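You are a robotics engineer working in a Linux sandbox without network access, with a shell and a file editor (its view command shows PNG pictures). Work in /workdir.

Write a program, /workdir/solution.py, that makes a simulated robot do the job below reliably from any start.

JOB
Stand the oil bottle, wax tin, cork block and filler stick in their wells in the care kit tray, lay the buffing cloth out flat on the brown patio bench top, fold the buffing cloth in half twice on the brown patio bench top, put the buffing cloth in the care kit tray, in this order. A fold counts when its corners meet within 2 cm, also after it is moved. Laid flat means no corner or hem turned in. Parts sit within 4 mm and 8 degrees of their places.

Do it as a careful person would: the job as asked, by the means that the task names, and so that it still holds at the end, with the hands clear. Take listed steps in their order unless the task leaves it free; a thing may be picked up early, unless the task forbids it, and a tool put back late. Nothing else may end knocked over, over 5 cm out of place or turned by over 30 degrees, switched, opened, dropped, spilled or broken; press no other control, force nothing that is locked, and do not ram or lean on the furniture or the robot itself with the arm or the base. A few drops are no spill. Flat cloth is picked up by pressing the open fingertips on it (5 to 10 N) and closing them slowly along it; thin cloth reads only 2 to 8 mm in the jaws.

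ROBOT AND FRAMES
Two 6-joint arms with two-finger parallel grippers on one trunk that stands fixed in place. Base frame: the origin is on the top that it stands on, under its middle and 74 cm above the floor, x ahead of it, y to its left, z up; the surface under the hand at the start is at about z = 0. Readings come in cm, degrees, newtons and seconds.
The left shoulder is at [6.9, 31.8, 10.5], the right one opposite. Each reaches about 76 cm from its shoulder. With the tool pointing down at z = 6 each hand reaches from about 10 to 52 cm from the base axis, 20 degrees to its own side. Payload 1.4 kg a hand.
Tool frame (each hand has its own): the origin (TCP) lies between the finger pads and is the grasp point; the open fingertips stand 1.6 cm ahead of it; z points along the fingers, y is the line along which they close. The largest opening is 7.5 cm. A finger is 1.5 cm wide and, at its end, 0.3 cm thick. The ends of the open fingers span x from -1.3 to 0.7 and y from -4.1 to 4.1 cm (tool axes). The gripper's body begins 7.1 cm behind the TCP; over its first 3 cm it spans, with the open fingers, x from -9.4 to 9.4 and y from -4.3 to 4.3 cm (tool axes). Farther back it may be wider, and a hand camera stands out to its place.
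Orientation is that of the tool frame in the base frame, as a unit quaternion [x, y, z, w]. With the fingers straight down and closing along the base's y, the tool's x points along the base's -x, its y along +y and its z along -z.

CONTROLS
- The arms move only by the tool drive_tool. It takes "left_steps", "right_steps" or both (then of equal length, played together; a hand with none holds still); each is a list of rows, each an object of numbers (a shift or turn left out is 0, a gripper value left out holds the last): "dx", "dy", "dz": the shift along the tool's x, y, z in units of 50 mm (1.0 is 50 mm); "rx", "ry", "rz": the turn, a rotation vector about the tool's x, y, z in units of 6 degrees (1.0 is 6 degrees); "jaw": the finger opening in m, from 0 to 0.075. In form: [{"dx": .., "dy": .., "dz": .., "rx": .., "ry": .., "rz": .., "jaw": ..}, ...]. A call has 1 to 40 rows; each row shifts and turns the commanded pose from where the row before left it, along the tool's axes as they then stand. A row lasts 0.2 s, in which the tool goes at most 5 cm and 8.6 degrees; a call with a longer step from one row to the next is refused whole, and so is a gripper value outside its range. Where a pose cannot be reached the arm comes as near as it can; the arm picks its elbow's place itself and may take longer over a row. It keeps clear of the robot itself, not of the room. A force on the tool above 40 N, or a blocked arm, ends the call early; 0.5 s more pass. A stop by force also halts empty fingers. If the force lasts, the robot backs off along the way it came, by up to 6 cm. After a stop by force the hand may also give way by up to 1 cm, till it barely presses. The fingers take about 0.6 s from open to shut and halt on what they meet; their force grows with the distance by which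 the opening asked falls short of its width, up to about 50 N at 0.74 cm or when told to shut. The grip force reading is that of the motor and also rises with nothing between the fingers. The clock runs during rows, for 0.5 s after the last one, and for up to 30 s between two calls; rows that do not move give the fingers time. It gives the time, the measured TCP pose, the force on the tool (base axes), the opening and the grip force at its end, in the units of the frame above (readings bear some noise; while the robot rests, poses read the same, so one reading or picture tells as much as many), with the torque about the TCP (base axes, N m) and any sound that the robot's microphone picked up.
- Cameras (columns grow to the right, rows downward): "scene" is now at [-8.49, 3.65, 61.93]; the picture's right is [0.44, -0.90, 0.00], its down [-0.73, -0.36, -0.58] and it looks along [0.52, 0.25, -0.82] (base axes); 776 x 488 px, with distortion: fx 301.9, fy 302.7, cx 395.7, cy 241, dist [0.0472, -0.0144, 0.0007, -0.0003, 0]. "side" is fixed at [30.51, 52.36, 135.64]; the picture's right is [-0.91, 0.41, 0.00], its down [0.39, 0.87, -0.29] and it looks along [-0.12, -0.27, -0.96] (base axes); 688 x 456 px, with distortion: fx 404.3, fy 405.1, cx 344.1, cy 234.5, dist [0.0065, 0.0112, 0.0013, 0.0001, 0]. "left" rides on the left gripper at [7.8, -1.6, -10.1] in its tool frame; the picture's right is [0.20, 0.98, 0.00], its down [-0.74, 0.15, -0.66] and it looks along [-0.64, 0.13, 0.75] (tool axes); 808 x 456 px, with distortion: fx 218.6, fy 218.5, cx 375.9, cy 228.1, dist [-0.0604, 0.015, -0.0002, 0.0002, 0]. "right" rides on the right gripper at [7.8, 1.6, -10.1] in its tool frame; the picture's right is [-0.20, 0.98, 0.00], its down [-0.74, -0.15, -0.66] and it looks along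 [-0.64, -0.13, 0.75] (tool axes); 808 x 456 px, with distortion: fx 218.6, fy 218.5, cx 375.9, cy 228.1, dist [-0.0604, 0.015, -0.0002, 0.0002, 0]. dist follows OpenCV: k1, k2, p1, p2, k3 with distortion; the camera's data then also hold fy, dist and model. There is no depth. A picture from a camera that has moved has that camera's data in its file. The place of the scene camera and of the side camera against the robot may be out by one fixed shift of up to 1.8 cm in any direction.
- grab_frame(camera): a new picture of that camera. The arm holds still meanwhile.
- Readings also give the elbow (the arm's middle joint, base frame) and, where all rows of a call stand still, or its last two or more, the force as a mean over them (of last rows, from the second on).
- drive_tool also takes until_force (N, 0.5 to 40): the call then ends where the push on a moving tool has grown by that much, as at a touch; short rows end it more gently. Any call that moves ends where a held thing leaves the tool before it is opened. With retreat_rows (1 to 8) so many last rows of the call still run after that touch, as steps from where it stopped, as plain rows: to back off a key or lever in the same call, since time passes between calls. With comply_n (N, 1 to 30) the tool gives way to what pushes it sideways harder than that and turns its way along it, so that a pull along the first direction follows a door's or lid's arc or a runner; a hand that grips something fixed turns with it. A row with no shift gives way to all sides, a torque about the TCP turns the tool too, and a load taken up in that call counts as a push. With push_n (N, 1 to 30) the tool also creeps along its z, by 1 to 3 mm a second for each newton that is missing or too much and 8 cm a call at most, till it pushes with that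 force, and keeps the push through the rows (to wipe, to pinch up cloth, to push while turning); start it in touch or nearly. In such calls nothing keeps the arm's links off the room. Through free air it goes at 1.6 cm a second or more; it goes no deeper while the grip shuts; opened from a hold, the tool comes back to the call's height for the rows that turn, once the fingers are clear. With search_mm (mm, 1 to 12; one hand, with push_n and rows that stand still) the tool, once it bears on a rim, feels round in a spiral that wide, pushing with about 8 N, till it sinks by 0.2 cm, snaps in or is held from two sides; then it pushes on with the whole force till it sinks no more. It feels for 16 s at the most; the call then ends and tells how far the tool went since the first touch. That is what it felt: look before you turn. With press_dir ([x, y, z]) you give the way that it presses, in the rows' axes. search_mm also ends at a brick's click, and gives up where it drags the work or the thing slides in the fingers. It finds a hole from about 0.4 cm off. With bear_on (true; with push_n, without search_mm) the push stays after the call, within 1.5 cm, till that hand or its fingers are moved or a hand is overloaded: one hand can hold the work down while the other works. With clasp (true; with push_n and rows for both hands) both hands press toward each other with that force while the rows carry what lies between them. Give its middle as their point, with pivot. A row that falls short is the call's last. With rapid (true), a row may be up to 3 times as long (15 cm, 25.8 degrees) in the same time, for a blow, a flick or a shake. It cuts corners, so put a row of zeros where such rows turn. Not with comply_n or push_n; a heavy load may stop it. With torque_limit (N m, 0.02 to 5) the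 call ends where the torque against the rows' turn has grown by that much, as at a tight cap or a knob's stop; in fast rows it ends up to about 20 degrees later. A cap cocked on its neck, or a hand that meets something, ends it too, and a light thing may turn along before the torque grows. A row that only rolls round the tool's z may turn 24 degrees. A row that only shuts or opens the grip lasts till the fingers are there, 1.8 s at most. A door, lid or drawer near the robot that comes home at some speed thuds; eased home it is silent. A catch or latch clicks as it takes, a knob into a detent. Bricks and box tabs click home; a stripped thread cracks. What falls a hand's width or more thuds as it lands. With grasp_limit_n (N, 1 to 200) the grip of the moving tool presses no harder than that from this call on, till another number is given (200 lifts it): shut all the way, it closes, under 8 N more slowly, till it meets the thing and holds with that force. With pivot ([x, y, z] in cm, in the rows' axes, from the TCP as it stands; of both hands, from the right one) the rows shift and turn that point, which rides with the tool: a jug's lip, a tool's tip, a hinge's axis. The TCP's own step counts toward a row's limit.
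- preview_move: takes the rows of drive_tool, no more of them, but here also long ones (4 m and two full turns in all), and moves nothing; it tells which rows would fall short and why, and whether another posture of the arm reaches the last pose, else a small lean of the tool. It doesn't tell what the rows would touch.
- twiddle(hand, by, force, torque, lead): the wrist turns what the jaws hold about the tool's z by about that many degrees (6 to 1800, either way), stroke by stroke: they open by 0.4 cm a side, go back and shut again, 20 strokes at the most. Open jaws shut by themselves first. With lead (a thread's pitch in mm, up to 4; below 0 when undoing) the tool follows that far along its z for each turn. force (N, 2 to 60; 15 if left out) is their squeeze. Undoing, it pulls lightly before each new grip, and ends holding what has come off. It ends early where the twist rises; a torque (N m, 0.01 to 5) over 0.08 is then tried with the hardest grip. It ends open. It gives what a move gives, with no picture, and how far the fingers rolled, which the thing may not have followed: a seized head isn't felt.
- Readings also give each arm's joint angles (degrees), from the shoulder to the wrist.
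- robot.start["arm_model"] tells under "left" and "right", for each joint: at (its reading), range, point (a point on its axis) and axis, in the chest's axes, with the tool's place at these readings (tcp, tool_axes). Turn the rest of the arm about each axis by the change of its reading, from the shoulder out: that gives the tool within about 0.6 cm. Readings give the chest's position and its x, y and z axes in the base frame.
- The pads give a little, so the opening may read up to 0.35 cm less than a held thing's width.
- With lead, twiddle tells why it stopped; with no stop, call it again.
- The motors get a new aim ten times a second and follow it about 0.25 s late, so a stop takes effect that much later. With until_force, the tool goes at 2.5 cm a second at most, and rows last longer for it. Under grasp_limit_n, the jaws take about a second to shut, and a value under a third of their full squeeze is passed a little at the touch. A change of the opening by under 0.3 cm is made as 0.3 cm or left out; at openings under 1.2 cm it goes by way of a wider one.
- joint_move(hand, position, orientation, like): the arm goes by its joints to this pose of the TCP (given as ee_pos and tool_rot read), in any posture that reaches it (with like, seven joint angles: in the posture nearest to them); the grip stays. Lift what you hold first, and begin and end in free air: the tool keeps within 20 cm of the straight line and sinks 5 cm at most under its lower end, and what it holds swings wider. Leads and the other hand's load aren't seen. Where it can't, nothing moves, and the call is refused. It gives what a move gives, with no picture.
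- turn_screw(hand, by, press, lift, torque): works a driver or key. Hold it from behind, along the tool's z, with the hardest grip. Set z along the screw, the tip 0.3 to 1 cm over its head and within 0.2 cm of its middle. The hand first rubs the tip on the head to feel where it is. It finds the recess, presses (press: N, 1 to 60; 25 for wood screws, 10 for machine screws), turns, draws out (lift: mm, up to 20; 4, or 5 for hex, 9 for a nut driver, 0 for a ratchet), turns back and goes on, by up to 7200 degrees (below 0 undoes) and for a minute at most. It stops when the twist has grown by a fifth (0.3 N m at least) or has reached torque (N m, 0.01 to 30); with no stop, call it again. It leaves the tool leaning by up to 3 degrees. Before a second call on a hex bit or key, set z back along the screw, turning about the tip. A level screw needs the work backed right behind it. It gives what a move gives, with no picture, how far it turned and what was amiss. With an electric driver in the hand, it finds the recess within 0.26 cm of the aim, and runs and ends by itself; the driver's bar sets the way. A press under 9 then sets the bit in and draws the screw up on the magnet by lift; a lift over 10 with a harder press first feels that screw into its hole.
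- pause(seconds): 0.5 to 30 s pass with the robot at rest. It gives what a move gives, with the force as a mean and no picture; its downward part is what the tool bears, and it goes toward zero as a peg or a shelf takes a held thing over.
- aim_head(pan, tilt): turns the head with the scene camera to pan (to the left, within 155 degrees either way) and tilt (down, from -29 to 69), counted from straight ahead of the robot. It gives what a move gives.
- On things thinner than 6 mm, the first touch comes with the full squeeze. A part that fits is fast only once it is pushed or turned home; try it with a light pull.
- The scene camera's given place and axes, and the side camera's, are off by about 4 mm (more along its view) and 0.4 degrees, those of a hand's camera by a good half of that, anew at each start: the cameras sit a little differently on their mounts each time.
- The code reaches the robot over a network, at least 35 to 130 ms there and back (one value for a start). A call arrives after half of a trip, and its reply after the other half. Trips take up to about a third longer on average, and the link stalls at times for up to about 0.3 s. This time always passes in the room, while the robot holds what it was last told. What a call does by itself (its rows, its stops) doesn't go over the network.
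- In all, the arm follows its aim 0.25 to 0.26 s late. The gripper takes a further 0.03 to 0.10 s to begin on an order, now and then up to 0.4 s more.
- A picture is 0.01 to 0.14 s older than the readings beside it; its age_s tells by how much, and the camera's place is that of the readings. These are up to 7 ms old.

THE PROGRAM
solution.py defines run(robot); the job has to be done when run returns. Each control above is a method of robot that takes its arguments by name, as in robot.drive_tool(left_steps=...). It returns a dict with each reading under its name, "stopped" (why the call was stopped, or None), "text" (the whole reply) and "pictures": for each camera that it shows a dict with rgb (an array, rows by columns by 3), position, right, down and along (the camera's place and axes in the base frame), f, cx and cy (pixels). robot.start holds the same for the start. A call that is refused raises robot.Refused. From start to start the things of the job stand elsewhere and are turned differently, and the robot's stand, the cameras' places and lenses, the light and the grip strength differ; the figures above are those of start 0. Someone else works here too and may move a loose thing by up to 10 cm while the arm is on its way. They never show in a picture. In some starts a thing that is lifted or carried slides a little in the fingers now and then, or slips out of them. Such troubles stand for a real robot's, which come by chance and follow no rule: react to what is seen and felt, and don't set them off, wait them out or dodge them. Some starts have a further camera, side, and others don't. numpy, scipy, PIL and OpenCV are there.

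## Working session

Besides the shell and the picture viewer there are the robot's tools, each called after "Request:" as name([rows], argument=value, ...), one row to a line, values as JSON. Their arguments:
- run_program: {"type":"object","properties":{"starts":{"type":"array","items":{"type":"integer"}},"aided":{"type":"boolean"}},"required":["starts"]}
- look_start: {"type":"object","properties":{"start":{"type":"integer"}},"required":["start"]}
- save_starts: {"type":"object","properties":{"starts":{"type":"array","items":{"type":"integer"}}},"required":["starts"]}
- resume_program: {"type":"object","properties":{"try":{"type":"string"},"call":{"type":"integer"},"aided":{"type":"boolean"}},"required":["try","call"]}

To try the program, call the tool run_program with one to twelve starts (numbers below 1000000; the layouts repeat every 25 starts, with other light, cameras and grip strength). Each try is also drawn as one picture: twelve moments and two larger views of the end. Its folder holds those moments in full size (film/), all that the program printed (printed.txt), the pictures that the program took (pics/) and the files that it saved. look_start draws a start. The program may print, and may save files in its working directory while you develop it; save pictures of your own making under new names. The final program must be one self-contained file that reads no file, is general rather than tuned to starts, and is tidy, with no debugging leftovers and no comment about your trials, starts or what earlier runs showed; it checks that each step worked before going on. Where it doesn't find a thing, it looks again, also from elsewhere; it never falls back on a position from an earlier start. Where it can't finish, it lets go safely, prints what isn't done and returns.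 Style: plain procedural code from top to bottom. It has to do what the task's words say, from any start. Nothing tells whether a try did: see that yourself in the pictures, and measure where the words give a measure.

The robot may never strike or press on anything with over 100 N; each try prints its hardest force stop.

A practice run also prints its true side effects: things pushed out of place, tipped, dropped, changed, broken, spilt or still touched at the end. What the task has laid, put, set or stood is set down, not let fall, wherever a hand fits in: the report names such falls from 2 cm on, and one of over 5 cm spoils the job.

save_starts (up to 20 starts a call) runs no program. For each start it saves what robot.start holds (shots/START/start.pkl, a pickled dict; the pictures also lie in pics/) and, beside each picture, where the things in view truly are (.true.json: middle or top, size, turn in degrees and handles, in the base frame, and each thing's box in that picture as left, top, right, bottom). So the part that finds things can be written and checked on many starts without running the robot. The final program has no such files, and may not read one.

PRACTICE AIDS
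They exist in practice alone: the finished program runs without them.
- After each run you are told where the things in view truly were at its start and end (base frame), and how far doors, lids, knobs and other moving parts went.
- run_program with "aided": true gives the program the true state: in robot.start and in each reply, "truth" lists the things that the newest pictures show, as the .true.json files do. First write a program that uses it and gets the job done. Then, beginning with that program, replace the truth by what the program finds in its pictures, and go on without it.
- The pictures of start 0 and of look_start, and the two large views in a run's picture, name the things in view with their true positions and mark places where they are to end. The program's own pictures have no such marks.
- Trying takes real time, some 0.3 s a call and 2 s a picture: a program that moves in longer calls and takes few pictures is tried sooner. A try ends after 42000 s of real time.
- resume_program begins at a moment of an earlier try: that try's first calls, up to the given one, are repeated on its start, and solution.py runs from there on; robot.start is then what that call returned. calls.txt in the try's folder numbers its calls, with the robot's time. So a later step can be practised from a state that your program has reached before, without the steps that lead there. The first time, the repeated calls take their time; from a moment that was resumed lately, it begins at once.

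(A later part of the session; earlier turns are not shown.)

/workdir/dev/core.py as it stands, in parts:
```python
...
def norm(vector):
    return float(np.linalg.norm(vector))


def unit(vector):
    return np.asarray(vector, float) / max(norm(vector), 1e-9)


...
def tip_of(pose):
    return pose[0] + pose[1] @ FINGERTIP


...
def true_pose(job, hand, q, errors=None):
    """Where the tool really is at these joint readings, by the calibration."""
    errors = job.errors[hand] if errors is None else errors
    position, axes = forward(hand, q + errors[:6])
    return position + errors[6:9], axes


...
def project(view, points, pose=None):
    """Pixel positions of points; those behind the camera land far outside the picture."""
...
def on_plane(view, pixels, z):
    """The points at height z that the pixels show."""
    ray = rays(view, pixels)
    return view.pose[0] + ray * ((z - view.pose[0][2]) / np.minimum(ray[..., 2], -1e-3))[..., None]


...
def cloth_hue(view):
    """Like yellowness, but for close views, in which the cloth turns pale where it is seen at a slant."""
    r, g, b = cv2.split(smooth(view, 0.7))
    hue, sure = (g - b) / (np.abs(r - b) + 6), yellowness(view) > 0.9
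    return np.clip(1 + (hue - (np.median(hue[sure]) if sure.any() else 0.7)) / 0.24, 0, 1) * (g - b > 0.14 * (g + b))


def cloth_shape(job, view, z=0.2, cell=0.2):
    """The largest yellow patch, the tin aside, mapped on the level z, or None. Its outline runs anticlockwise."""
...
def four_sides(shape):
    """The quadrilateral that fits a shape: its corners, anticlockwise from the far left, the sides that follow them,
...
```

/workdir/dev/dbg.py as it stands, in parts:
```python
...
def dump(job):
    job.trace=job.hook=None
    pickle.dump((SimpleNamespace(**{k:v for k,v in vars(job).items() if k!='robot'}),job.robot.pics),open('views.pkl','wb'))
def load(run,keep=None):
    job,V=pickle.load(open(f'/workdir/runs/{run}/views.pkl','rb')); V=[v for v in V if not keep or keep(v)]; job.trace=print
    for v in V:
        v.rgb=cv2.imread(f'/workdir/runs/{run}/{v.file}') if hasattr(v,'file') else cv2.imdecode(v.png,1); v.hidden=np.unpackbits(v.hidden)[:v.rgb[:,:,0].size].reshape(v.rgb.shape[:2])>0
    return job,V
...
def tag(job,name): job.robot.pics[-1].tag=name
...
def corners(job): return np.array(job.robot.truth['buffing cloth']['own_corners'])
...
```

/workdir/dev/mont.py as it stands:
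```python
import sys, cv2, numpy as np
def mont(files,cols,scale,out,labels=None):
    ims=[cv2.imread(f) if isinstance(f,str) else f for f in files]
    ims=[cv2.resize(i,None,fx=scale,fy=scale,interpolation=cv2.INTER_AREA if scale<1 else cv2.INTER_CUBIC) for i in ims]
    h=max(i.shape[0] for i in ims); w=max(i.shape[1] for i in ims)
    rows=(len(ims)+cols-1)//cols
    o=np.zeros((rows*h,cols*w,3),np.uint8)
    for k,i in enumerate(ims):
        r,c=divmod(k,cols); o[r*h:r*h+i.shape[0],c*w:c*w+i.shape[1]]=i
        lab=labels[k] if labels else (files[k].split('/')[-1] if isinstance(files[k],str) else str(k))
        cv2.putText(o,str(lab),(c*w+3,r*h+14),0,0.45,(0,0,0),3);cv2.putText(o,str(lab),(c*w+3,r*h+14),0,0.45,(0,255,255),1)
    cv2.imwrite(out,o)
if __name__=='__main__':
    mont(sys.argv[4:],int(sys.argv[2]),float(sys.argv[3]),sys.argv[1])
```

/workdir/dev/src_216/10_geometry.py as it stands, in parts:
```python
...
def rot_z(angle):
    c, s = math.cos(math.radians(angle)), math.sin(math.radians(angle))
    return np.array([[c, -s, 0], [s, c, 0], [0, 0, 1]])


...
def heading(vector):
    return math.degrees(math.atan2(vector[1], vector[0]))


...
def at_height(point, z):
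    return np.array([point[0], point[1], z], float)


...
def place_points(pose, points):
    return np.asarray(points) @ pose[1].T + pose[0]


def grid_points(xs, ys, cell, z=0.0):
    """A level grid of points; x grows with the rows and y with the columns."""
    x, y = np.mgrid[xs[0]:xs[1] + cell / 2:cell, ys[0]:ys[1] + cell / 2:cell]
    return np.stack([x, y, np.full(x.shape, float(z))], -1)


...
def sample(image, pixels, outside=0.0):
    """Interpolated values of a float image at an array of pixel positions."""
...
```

```bash
cd /workdir/dev && cat pv.py; cat show.py; cat x_all.py
```

```text
from show import *
ims=[];lab=[]
for d in sorted(sum([glob.glob(f'/workdir/runs/{r}*') for r in sys.argv[1].split(',')],[])):
    run=d.split('/')[-1]; job,V=load(run,lambda v:v.tag in sys.argv[2].split(','))
    for v in V:
        C=np.array(v.truth['buffing cloth']['own_corners']); p=project(v,C.mean(0)); S=3; W=(130,100)
        im=cv2.resize(np.clip(cv2.getRectSubPix(v.rgb,W,tuple(map(float,p)))[...,::-1]*1.0,0,255).astype(np.uint8),None,fx=S,fy=S,interpolation=cv2.INTER_CUBIC)
        D=np.linalg.norm(C[:,None]-C,axis=-1).max()
        if len(sys.argv)>3:
            for q in project(v,C): cv2.circle(im,tuple(int(x) for x in (q-p+np.array(W)/2)*S),2,(0,0,255),-1)
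        print(run,v.tag,'cam',(v.pose[0]-C.mean(0)).round(1),'MAX %.1f'%D,(C[np.argsort(C[:,2])]-C[np.argmin(C[:,2])])[1:].round(1).tolist())
        ims.append(im); lab.append(f'{run[9:]} {v.tag} {D:.1f}')
mont(ims,4,1,'m1.png',lab)
"""show.py run[,run] [tagfilter] : top views of the logged scene/side pictures"""
import sys; sys.path.insert(0,'/workdir/dev')
from dbg import *
from mont import mont
import glob
def top(v,xs=(5,65),ys=(-58,12),cell=.22,z=0.2):
    G=grid_points(xs,ys,cell,z)[::-1,::-1]; im=sample(v.rgb.astype(np.float32),project(v,G)).astype(np.uint8)[:,:,::-1].copy()
    t=v.truth.get('buffing cloth')
    if t:
        for k,p in enumerate(t['own_corners']):
            p=on_plane(v,project(v,np.array(p,float)),z); c=(int((G[0,0,1]-p[1])/cell),int((G[0,0,0]-p[0])/cell)); cv2.circle(im,c,2,(0,0,255),-1); cv2.putText(im,str(k),(c[0]+3,c[1]),0,.4,(255,0,0),1)
    for h,p in getattr(v,'spots',{}).items():
        a,b=[tip_of(p)+s*2*p[1][:,1] for s in (1,-1)]; cv2.line(im,*[(int((G[0,0,1]-q[1])/cell),int((G[0,0,0]-q[0])/cell)) for q in (a,b)],(0,160,0) if h=='left' else (255,0,255),2)
    return im
if __name__=='__main__':
    ims=[];lab=[]; tags=sys.argv[2].split(',') if len(sys.argv)>2 else None
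    for d in sorted(sum([glob.glob(f'/workdir/runs/{r}*') for r in sys.argv[1].split(',')],[])):
        run=d.split('/')[-1]; job,V=load(run,lambda v:v.tag)
        for v in V:
            if v.tag and (not tags or any(v.tag.startswith(t) for t in tags)):
                if v.cam=='side': v.pose=v.given[0]+job.scene_error[:3],v.given[1]
                ims.append(top(v) if v.cam not in HANDS else cv2.resize(v.rgb[20:340,170:580,::-1],(319,273))); lab.append(run[9:]+' '+v.tag)
    mont(ims,int(sys.argv[3]) if len(sys.argv)>3 else min(5,len(ims)),float(sys.argv[4]) if len(sys.argv)>4 else 1,'/workdir/dev/m1.png',lab)
import sys; sys.path.insert(0,'/workdir/dev')
from dbg import *
@guarded
def run(robot,box):
    B=core.begin
    def begin(r): job=B(r); box.append(job); hooks(job); return job
    core.begin=begin; core.print=log
    S=core.stand_in_well
    def stand(job,part): S(job,part); log('DONE',part.name,job.reading['time'],robot.calls)
    core.stand_in_well=stand
    core.run(robot); log('END',box[0].reading['time'],robot.calls)
```

```bash
cd /workdir/dev && cat > gp.py <<'EOF'
from show import *
R=[]
for d in sorted(sum([glob.glob(f'/workdir/runs/{r}_*') for r in sys.argv[1].split(',')],[])):
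    run=d.split('/')[-1]
    try: job,V=load(run,lambda v:v.cam=='scene' and v.tag.startswith('flat') and float(v.tag.split()[1])>.93)
    except Exception as e: print(run,e); continue
    job.trace=lambda *a,**k:None; last=None
    for v in V:
        s=cloth_shape(job,v); q=four_sides(s); C=np.array(v.truth['buffing cloth']['own_corners'])
        P=on_plane(v,project(v,C),0.2)[:,:2]
        o=[np.argmin(np.linalg.norm(C[:,:2]-c,axis=1)) for c in q.corners]
        if len(set(o))<4: continue
        C=C[o];P=P[o]
        ins=np.array([[ (q.corners[k]-C[k,:2])@unit(q.corners[k]-q.corners[k-j]) for j in (1,3)] for k in range(4)])
        for k in range(4):
            if last is not None and norm(last[k]-C[k])<.25: continue
            R.append((run,v.tag,k,q.gaps[k],*ins[k],C[k,2],v.call))
        last=C
pickle.dump(R,open('gp.pkl','wb'))
for k in range(4):
    print('corner',k)
    for r in sorted([r for r in R if r[2]==k],key=lambda r:r[3]): print('  %.1f(%.1f,%.1f,z%.1f)'%r[3:7],end='')
    print()
EOF
time python3 gp.py 203,207,216
```

```text
corner 0
  0.0(-0.0,1.0,z0.9)  0.0(-0.3,1.0,z0.9)  0.1(-0.1,1.4,z1.0)  0.1(0.1,1.0,z0.9)  0.1(0.2,1.2,z0.9)  0.2(0.3,1.1,z1.1)  0.2(0.1,0.9,z0.9)  0.2(-0.2,1.0,z0.1)  0.3(0.4,1.3,z1.5)  0.3(-0.3,0.5,z0.4)  0.3(0.0,0.4,z0.1)  0.4(0.4,0.5,z0.5)  0.4(0.4,0.9,z1.1)  0.4(-0.0,1.1,z0.4)  0.4(0.6,0.5,z0.1)  0.4(0.4,1.4,z1.4)  0.4(-0.2,0.7,z0.5)  0.4(0.3,0.8,z0.7)  0.4(0.0,0.5,z0.1)  0.4(0.3,0.6,z0.4)  0.4(0.6,1.6,z1.7)  0.5(0.6,0.5,z0.1)  0.5(0.1,0.5,z0.1)  0.5(0.4,0.8,z0.7)  0.5(0.4,1.6,z1.1)  0.5(0.4,0.3,z0.1)  0.5(0.0,0.9,z0.3)  0.5(0.2,1.2,z0.4)  0.5(0.3,0.7,z0.2)  0.5(0.1,1.4,z0.1)  0.5(0.3,0.6,z0.4)  0.5(0.1,0.7,z0.5)  0.5(0.4,0.9,z0.7)  0.6(0.5,-0.2,z0.2)  0.6(0.2,0.9,z0.1)  0.6(0.5,1.1,z0.1)  0.6(0.3,1.5,z1.1)  0.6(0.3,0.9,z0.1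)  0.6(0.3,0.4,z1.0)  0.6(0.1,0.9,z0.2)  0.6(0.9,1.8,z1.4)  0.6(-0.1,0.6,z0.1)  0.6(0.2,0.5,z0.1)  0.7(0.3,0.9,z0.1)  0.7(0.3,0.8,z0.1)  0.7(0.4,0.5,z0.2)  0.7(0.6,1.6,z0.9)  0.7(0.2,0.3,z0.1)  0.7(0.4,0.9,z0.2)  0.7(-0.0,0.6,z0.1)  0.7(0.3,0.8,z0.1)  0.7(0.4,0.6,z0.2)  0.7(0.5,0.4,z0.1)  0.7(0.4,0.4,z0.2)  0.7(-0.3,0.6,z0.1)  0.7(0.2,1.0,z0.1)  0.7(0.8,1.6,z0.9)  0.7(0.2,0.9,z0.1)  0.7(0.2,1.0,z0.1)  0.7(0.5,1.2,z0.1)  0.8(1.1,1.6,z1.2)  0.8(0.3,0.9,z0.1)  0.8(0.8,1.6,z0.9)  0.8(0.6,0.5,z0.2)  0.8(-0.1,1.5,z0.1)  0.8(0.3,1.6,z0.1)  0.8(0.2,0.7,z0.1)  0.8(0.7,0.3,z0.2)  0.8(0.4,1.4,z0.1)  0.8(-0.0,1.4,z0.1)  0.8(0.5,0.1,z0.1)  0.8(0.3,0.9,z0.3)  0.8(0.4,1.4,z0.1)  0.9(0.3,1.4,z0.1)  0.9(0.2,0.8,z0.1)  0.9(0.7,0.7,z0.1)  0.9(0.6,1.1,z0.1)  0.9(-0.2,1.2,z0.1)  0.9(-0.2,1.2,z0.1)  0.9(0.8,0.4,z0.2)  0.9(0.5,1.3,z0.1)  0.9(0.6,0.9,z0.1)  1.0(0.9,0.9,z0.1)  1.0(1.5,2.2,z1.5)  1.0(0.5,1.4,z0.1)  1.0(0.5,1.5,z0.1)  1.0(0.1,0.5,z0.4)  1.0(0.6,0.8,z0.1)  1.0(0.7,0.6,z0.1)  1.1(0.9,1.3,z0.1)  1.1(0.7,1.4,z1.1)  1.1(0.7,0.2,z0.1)  1.1(0.6,0.8,z0.1)  1.1(0.3,1.4,z0.2)  1.1(0.4,1.4,z0.1)  1.2(0.6,1.5,z0.1)  1.3(0.9,1.3,z0.3)  1.3(0.3,1.4,z0.1)  1.3(0.4,1.7,z0.1)  1.3(0.8,1.2,z1.0)  1.4(1.2,2.4,z0.9)  1.5(1.3,1.5,z0.1)  1.5(0.6,1.9,z1.1)  1.6(1.1,0.9,z0.1)  2.0(0.8,1.6,z0.1)
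corner 1
  0.0(-0.1,0.6,z0.1)  0.0(-0.4,-0.3,z0.1)  0.0(-0.4,-0.3,z0.1)  0.0(-0.7,0.1,z0.1)  0.0(-0.9,-0.5,z0.1)  0.0(-0.2,0.1,z0.3)  0.0(0.3,-0.4,z0.1)  0.1(0.4,0.3,z0.1)  0.1(-1.4,-0.4,z0.2)  0.1(-1.3,-0.6,z0.2)  0.1(-0.9,0.1,z0.1)  0.1(0.0,-0.4,z0.1)  0.1(-0.9,-0.9,z0.1)  0.1(-1.0,-0.1,z0.1)  0.1(-0.1,-0.5,z0.4)  0.1(-0.4,-0.3,z0.2)  0.1(-0.1,-0.4,z0.1)  0.1(-1.1,-0.1,z0.1)  0.1(-0.3,0.2,z0.1)  0.1(-0.9,0.3,z0.1)  0.1(-0.3,-0.8,z0.3)  0.1(-1.4,-0.5,z0.2)  0.1(-0.4,-0.3,z0.2)  0.1(-0.5,0.4,z0.1)  0.1(-0.5,-0.5,z0.3)  0.1(-0.2,-0.4,z0.2)  0.1(-0.7,-0.3,z0.3)  0.1(-0.2,-0.4,z0.1)  0.1(-0.6,-0.6,z0.6)  0.1(-0.2,0.1,z0.1)  0.1(-0.7,-0.2,z0.1)  0.1(0.1,-0.2,z0.1)  0.1(-0.6,-0.7,z0.6)  0.1(0.4,0.2,z0.1)  0.2(-0.5,0.4,z0.1)  0.2(-0.6,0.6,z0.3)  0.2(0.2,-0.1,z0.1)  0.2(0.0,-0.2,z0.2)  0.2(-0.7,0.8,z0.3)  0.2(-0.6,-0.1,z0.1)  0.2(-0.1,0.0,z0.3)  0.2(-0.1,-0.2,z0.1)  0.2(-0.1,0.3,z0.1)  0.3(-0.5,-0.3,z0.1)  0.3(-0.4,-0.3,z0.1)  0.3(-0.6,-0.1,z0.3)  0.3(-0.6,-0.1,z0.3)  0.3(-0.3,0.7,z0.1)  0.3(0.0,-0.0,z0.2)  0.3(2.8,-2.3,z0.6)  0.3(-0.1,0.2,z0.7)  0.3(0.0,-0.1,z0.1)  0.4(0.4,0.3,z0.1)  0.5(-0.5,-0.0,z0.1)  0.5(0.2,-0.1,z0.2)  0.5(0.5,0.6,z0.1)  0.5(-0.2,-2.2,z1.3)  0.5(0.0,0.3,z0.8)  0.5(0.2,-0.3,z0.1)  0.6(0.3,0.6,z0.1)  0.6(0.3,-0.1,z0.2)  0.7(0.1,0.8,z0.1)  0.7(0.1,0.7,z0.4)  0.7(1.1,0.3,z1.2)  0.8(-0.2,-0.2,z0.1)  0.9(0.1,0.3,z1.3)  0.9(-1.3,1.3,z0.1)  1.0(0.9,0.4,z0.1)  1.0(0.4,0.9,z0.2)  1.0(1.3,0.7,z0.1)  1.0(1.5,0.8,z0.1)  1.1(0.2,0.5,z1.3)  1.2(0.8,0.3,z1.5)  1.2(0.7,1.0,z0.1)  1.2(0.5,0.3,z0.1)  1.3(-0.3,4.4,z0.2)  1.4(0.9,0.6,z1.5)  1.5(1.0,1.1,z0.2)  1.5(0.9,0.9,z1.6)  1.5(1.5,0.6,z0.1)  1.6(0.9,0.8,z1.6)  1.6(-0.4,2.9,z0.1)  1.7(2.6,-0.4,z0.5)  2.0(2.0,1.4,z0.1)  2.0(2.9,3.1,z0.1)  2.2(1.6,1.3,z0.1)  2.2(3.1,3.0,z0.1)  2.3(1.9,1.8,z0.1)  2.3(3.1,3.0,z0.1)  2.3(3.3,3.0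,z0.1)  2.6(2.1,4.9,z0.1)  2.7(0.7,4.2,z0.1)  2.8(4.6,1.6,z0.3)  4.0(6.5,2.2,z0.1)
corner 2
  0.0(0.5,-1.4,z0.1)  0.1(0.2,-0.4,z0.7)  0.1(-0.8,0.6,z0.8)  0.2(0.2,-0.5,z0.1)  0.2(-0.1,-0.2,z0.1)  0.2(0.0,-0.6,z0.1)  0.3(-0.3,-0.0,z0.1)  0.3(0.3,-0.4,z0.1)  0.3(-0.1,-0.4,z0.1)  0.3(0.3,-0.8,z0.1)  0.3(0.8,-1.1,z0.7)  0.3(-0.2,0.3,z0.1)  0.3(-0.2,-0.6,z0.4)  0.3(0.8,-1.0,z0.8)  0.3(0.6,-0.3,z0.1)  0.3(0.8,-1.1,z0.7)  0.4(0.9,-1.0,z0.3)  0.4(0.3,-0.4,z0.1)  0.4(0.6,-0.4,z0.1)  0.4(0.7,-1.0,z0.4)  0.4(0.8,-0.7,z0.3)  0.4(0.9,-0.6,z0.1)  0.4(0.9,-0.7,z0.1)  0.4(0.5,0.1,z0.2)  0.4(0.4,-0.5,z0.3)  0.4(0.0,0.3,z0.1)  0.4(0.7,-0.8,z0.1)  0.4(0.4,-1.1,z0.2)  0.4(0.9,-0.6,z0.1)  0.4(0.3,0.2,z0.3)  0.4(0.1,-0.1,z0.3)  0.4(0.9,-0.7,z0.1)  0.4(1.0,-1.2,z0.1)  0.5(0.7,0.5,z0.1)  0.5(0.4,-0.1,z0.1)  0.5(0.3,-0.2,z0.1)  0.5(0.7,-0.7,z0.1)  0.5(0.8,-0.6,z0.2)  0.5(0.6,-1.0,z0.3)  0.5(0.7,-0.3,z0.1)  0.5(0.7,-0.7,z0.1)  0.5(-0.1,-0.5,z0.1)  0.5(1.0,-0.9,z0.1)  0.5(0.4,-0.7,z0.1)  0.5(0.9,-0.8,z0.7)  0.5(0.9,-0.9,z0.3)  0.5(0.7,-1.3,z0.1)  0.5(0.8,-0.3,z0.1)  0.5(0.4,-0.2,z0.1)  0.5(0.5,-0.4,z0.1)  0.5(1.0,-1.1,z0.3)  0.6(0.6,-0.1,z0.2)  0.6(1.1,-1.0,z0.3)  0.6(-0.1,-0.5,z0.1)  0.6(0.5,-0.1,z0.2)  0.6(-1.0,4.4,z0.1)  0.6(1.1,-1.3,z0.7)  0.7(0.5,0.3,z0.2)  0.7(0.5,0.3,z0.2)  0.7(0.6,-0.2,z1.2)  0.7(0.6,-0.4,z0.1)  0.7(0.4,-0.7,z0.1)  0.7(0.8,-1.1,z0.5)  0.7(1.1,-0.5,z0.1)  0.7(1.0,0.1,z0.2)  0.7(0.5,-0.3,z0.2)  0.7(0.9,-0.3,z0.1)  0.7(0.9,0.2,z1.1)  0.8(0.4,0.4,z1.2)  0.8(1.0,-0.0,z0.1)  0.8(0.2,0.7,z0.9)  0.8(0.5,0.5,z1.2)  0.8(0.2,0.5,z0.1)  0.9(0.4,0.6,z0.1)  0.9(1.5,1.0,z0.1)  1.0(0.7,0.4,z0.1)  1.0(0.7,-0.3,z0.1)  1.0(1.0,-0.6,z0.1)  1.0(0.7,1.1,z0.1)  1.1(1.5,-1.0,z0.1)  1.1(1.3,-0.6,z0.1)  1.2(-0.2,1.5,z1.1)  1.2(1.6,-0.5,z0.1)  1.3(1.9,1.0,z0.1)  1.3(1.9,-0.4,z0.1)  1.3(0.3,1.3,z1.9)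  1.3(1.8,0.0,z1.2)  1.6(1.5,-1.2,z0.1)  1.6(0.3,1.7,z0.1)  1.7(2.1,1.1,z2.7)  1.9(1.2,1.0,z0.1)  3.1(0.9,-1.3,z0.1)  6.3(0.6,-1.3,z0.1)
corner 3
  0.0(1.1,0.4,z1.0)  0.0(0.9,-0.1,z0.7)  0.0(0.7,-0.3,z0.6)  0.0(0.6,-0.0,z0.7)  0.0(0.1,0.3,z0.5)  0.1(0.9,-0.2,z0.7)  0.1(1.8,0.2,z1.0)  0.1(-0.1,0.1,z0.5)  0.1(0.5,0.7,z1.0)  0.1(0.8,0.7,z1.4)  0.1(1.8,0.1,z0.9)  0.1(0.7,0.3,z1.1)  0.1(1.3,0.7,z1.6)  0.1(0.5,0.7,z1.0)  0.1(0.2,0.2,z0.5)  0.1(2.1,1.2,z2.9)  0.1(1.2,0.1,z0.3)  0.1(0.7,0.2,z0.8)  0.2(0.6,0.1,z0.8)  0.2(1.0,0.3,z0.3)  0.2(1.0,-0.5,z0.5)  0.2(1.0,-0.4,z0.6)  0.2(1.7,0.2,z0.8)  0.2(0.3,0.7,z0.1)  0.2(0.9,-0.4,z0.1)  0.3(0.1,-0.2,z0.1)  0.3(1.1,0.3,z0.3)  0.3(1.3,3.0,z0.1)  0.4(0.3,-0.0,z0.1)  0.4(0.1,0.0,z0.1)  0.4(0.6,0.5,z0.5)  0.4(0.2,0.2,z0.4)  0.4(0.3,-0.1,z0.1)  0.4(0.3,-0.3,z0.1)  0.4(1.0,0.2,z0.3)  0.4(1.1,0.4,z0.2)  0.4(0.9,-0.1,z0.1)  0.4(1.2,1.5,z1.2)  0.4(1.4,-0.3,z0.1)  0.4(0.8,-0.2,z0.1)  0.4(1.5,0.0,z0.1)  0.5(0.8,0.5,z0.2)  0.5(0.3,-0.2,z0.1)  0.5(0.5,0.5,z0.1)  0.5(1.3,0.3,z0.2)  0.5(1.2,0.3,z0.1)  0.5(0.8,0.4,z0.2)  0.5(0.8,0.4,z0.2)  0.5(2.4,0.9,z1.3)  0.5(0.9,0.3,z0.2)  0.5(0.5,-0.1,z0.1)  0.6(1.2,1.7,z1.2)  0.6(0.9,0.4,z0.2)  0.6(1.1,0.4,z0.1)  0.6(0.3,1.1,z0.2)  0.6(1.0,-0.1,z0.1)  0.6(1.4,-0.1,z0.1)  0.6(1.6,0.3,z0.3)  0.6(0.7,0.8,z0.1)  0.6(1.0,-0.1,z0.1)  0.6(0.8,0.1,z0.1)  0.6(1.2,0.2,z0.2)  0.7(1.1,-0.2,z0.1)  0.7(0.9,0.4,z0.1)  0.7(2.5,2.5,z3.0)  0.7(0.6,0.2,z0.1)  0.7(1.8,0.4,z0.1)  0.7(1.6,0.5,z0.1)  0.7(2.5,2.6,z3.0)  0.7(0.7,-0.2,z0.1)  0.7(0.2,-0.1,z0.1)  0.7(1.0,0.5,z0.1)  0.8(0.3,1.0,z0.1)  0.8(0.9,0.9,z0.1)  0.8(0.6,0.5,z0.3)  0.8(1.0,0.5,z0.1)  0.8(1.1,0.6,z0.2)  0.8(0.9,0.3,z0.1)  0.8(0.4,0.8,z0.4)  0.8(2.1,0.3,z0.1)  0.8(1.1,0.7,z0.1)  0.8(1.3,0.4,z0.1)  0.8(1.4,0.1,z0.1)  0.8(2.2,0.7,z0.9)  0.8(1.9,0.3,z0.1)  0.8(1.9,0.5,z0.1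)  0.9(1.3,0.1,z0.1)  0.9(1.9,1.2,z0.9)  0.9(0.2,1.2,z0.1)  0.9(1.7,0.2,z0.1)  0.9(1.2,0.8,z0.1)  0.9(1.6,0.2,z0.1)  1.0(1.6,0.7,z0.5)  1.0(0.8,0.3,z0.1)  1.0(1.3,0.4,z0.1)  1.0(1.9,1.3,z0.9)  1.1(1.4,-0.2,z0.2)  1.1(2.4,1.0,z1.0)  1.2(0.6,0.4,z0.1)  1.3(1.3,-0.1,z0.1)  1.3(1.4,0.5,z0.1)  1.5(1.5,3.2,z0.1)  1.6(0.4,1.9,z0.5)  1.6(1.6,0.6,z0.1)  2.0(1.5,1.7,z0.1)  2.2(3.7,2.3,z2.1)
real	0m18.464s
user	0m16.424s
sys	0m2.264s
```

```bash
cd /workdir/dev && cat > cg.py <<'EOF'
from show import *
ims=[];lab=[]
for d in sorted(sum([glob.glob(f'/workdir/runs/{r}*') for r in sys.argv[1].split(',')],[])):
    run=d.split('/')[-1]; job,V0=pickle.load(open(d+'/views.pkl','rb'))
    want={V0[i-1].file for i,v in enumerate(V0) if v.tag.startswith('ear')}
    job,V=load(run,lambda v:v.file in want)
    for v in V:
        C=np.array(v.truth['buffing cloth']['own_corners']); tip=tip_of(true_pose(job,'right',v.arms['right'])); c=C[np.argmin(np.linalg.norm(C-tip,axis=1))]
        p=project(v,c); W=(200,150); S=1.3
        im=cv2.resize(cv2.getRectSubPix(v.rgb,W,tuple(map(float,p)))[...,::-1],None,fx=S,fy=S,interpolation=cv2.INTER_CUBIC)
        ims.append(im); lab.append(f'{run[9:]} {c}')
mont(ims,7,1,'m1.png',lab)
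EOF
python3 cg.py 216
```

```text
(no output)
```

View /workdir/dev/m1.png

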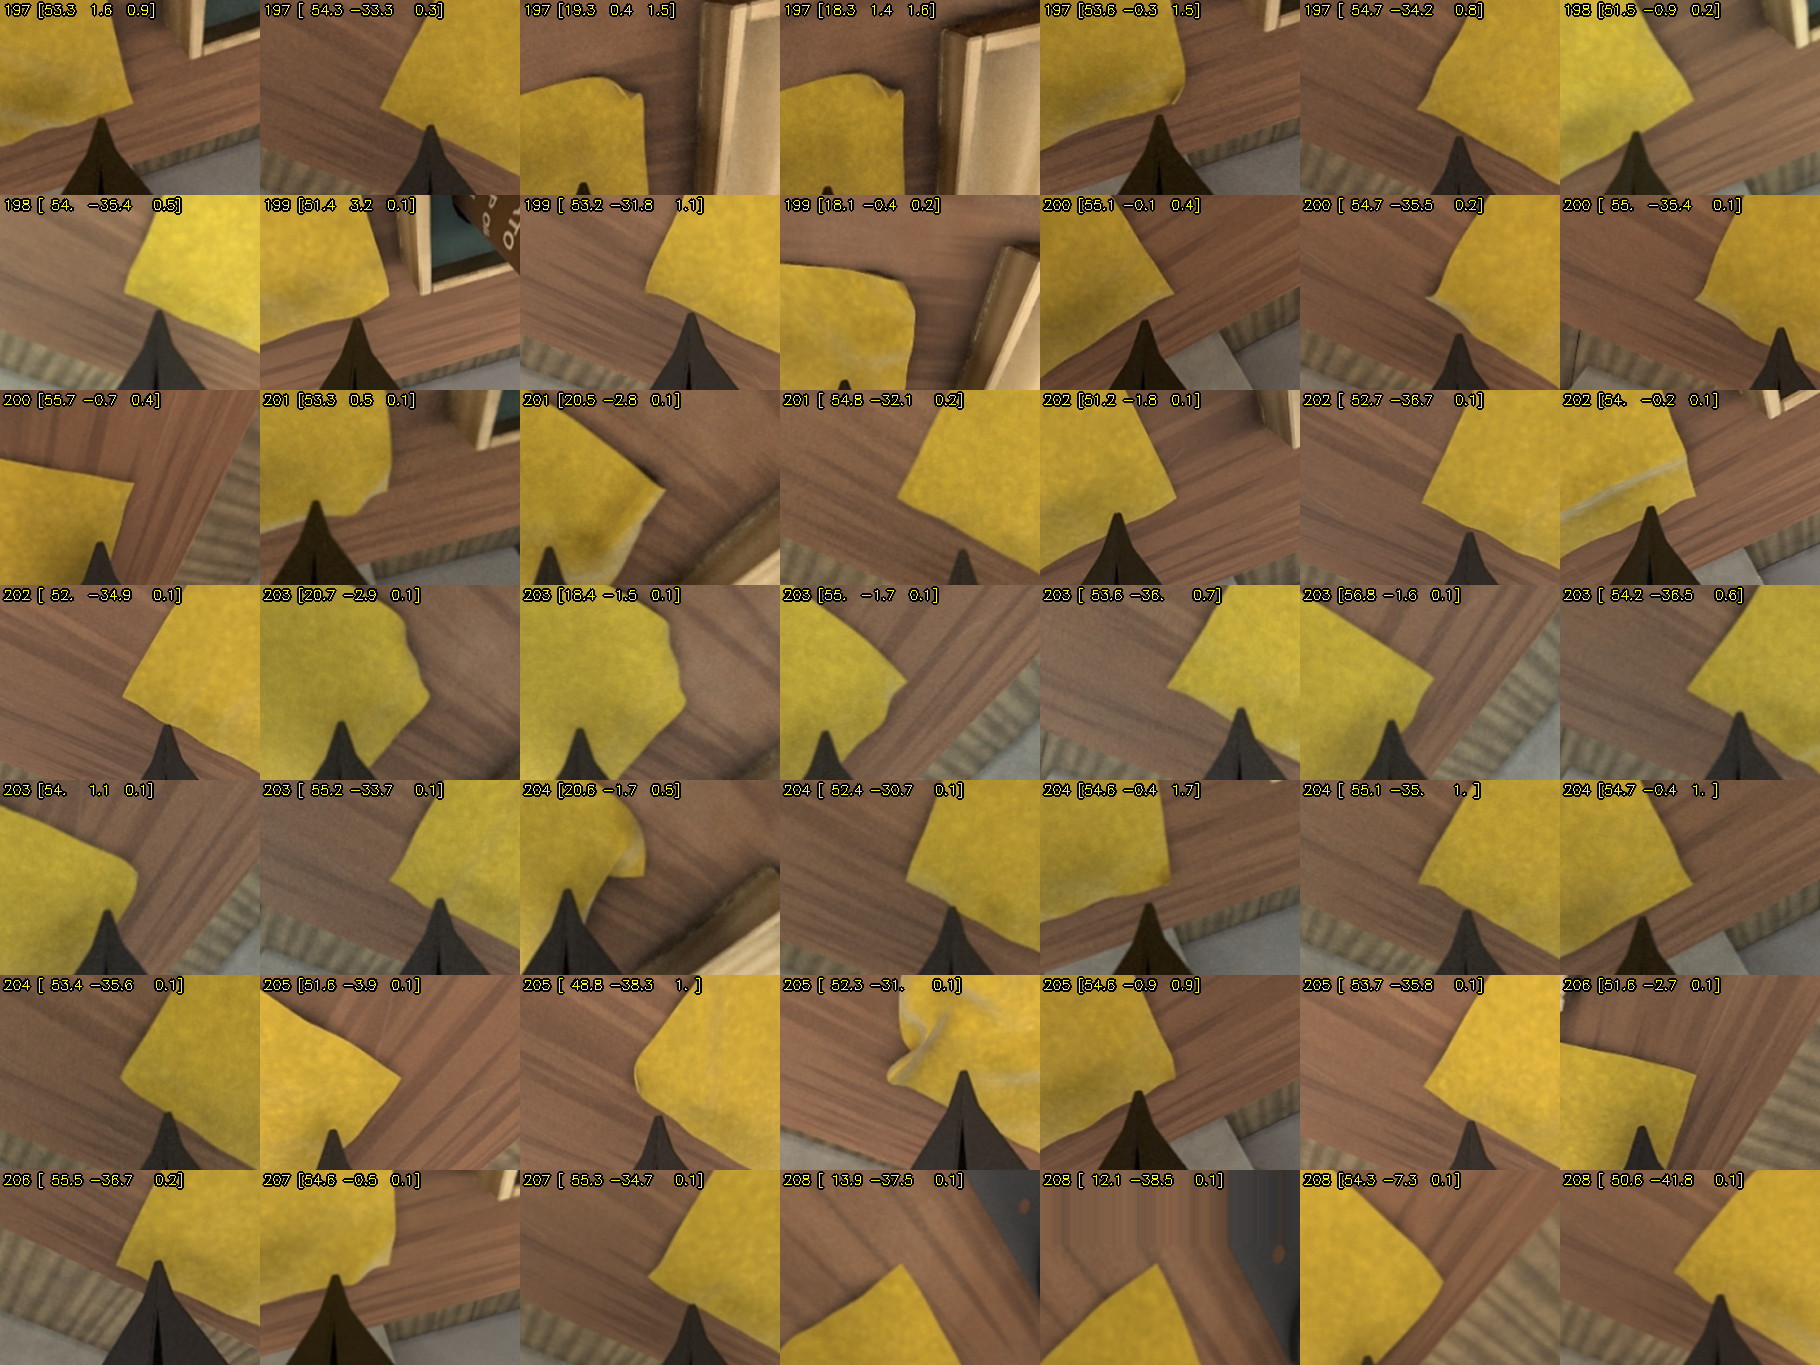

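```bash
cd /workdir/dev && sed -n 1,247p src/10_geometry.py | grep -A8 "^def grid_points\|^def sample\|^def place_points\|^def attitude\|^def tip_pose\|^def joints_for\|^def joint_low\|^def above" ; cat > cg.py <<'EOF'
from show import *
ims=[];lab=[]
def corner_gap(view,corner,out):
    patch=grid_points((-7,4),(-6,6),0.1)
    depths=patch[sample(cloth_hue(view),project(view,place_points((at_height(corner,.3),rot_z(heading(out))),patch)))>.5][:,0]
    if len(depths)<10: return 9
    tip=np.sort(depths)[-10]+.3
    return (0.01*(depths>tip-1.55).sum()-2.25)/3
for d in sorted(sum([glob.glob(f'/workdir/runs/{r}*') for r in sys.argv[1].split(',')],[])):
    run=d.split('/')[-1]; job,V0=pickle.load(open(d+'/views.pkl','rb'))
    want={V0[i-1].file for i,v in enumerate(V0) if v.tag.startswith('ear')}
    job,V=load(run,lambda v:v.file in want)
    for v in V:
        C=np.array(v.truth['buffing cloth']['own_corners']); tip=tip_of(true_pose(job,'right',v.arms['right'])); c=C[np.argmin(np.linalg.norm(C-tip,axis=1))]
        p=project(v,c); W=(200,150); S=1.
        g=corner_gap(v,c,unit(c-C.mean(0)))
        rgb=v.rgb.copy(); m=cloth_hue(v)>.5; rgb[m&~ndimage.binary_erosion(m)]=(255,0,0)
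        im=cv2.resize(cv2.getRectSubPix(rgb,W,tuple(map(float,p)))[...,::-1],None,fx=S,fy=S,interpolation=cv2.INTER_CUBIC)
        ims.append(im); lab.append(f'{run[9:]} z{c[2]} g {g:.2f}')
mont(ims,9,1,'m1.png',lab)
EOF
python3 cg.py 216
```

```text
def attitude(yaw, pitch=0.0):
    """Tool axes with level jaws, the fingers tipped from straight down towards the heading yaw."""
    return rot_z(yaw) @ rot_y(-pitch) @ DOWN


def norm(vector):
    return float(np.linalg.norm(vector))


--
def place_points(pose, points):
    return np.asarray(points) @ pose[1].T + pose[0]


def grid_points(xs, ys, cell, z=0.0):
    """A level grid of points; x grows with the rows and y with the columns."""
    x, y = np.mgrid[xs[0]:xs[1] + cell / 2:cell, ys[0]:ys[1] + cell / 2:cell]
    return np.stack([x, y, np.full(x.shape, float(z))], -1)


# --------------------------------------------------------------------------- arm model


def tip_pose(point, axes):
    """The tool's pose with the fingertips at a point."""
    return np.asarray(point, float) - axes @ FINGERTIP, axes


def tip_of(pose):
    return pose[0] + pose[1] @ FINGERTIP


--
def joint_low(height):
    """The joints' lower limits for a tool at this height; high up, the arm mustn't be quite stretched."""
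    return JOINT_LOW + (0, 0, np.clip((height - 14) / 2.5, 0, 12), 0, 0, 0)


def joints_for(job, hand, pose, margin=2.5):
    """The joint readings at which the tool really has this pose, or None if it can't get there."""
    q = inverse(hand, (pose[0] - job.errors[hand][6:9], pose[1]))
    if q is None:
        return None
    q = q - job.errors[hand][:6]
    return q if np.all(q > joint_low(pose[0][2]) + margin) and np.all(q < JOINT_HIGH - margin) else None


--
def sample(image, pixels, outside=0.0):
    """Interpolated values of a float image at an array of pixel positions."""
    pixels = np.asarray(pixels, np.float32)
    count = pixels.size // 2
    flat = np.zeros((count // 1024 + 1, 1024, 2), np.float32)
    flat.reshape(-1, 2)[:count] = np.clip(pixels.reshape(-1, 2), -1e4, 1e4)
    values = cv2.remap(image, flat, None, cv2.INTER_LINEAR, borderValue=(outside,) * 3)
    return values.reshape(-1, *image.shape[2:])[:count].reshape(pixels.shape[:-1] + image.shape[2:])
```

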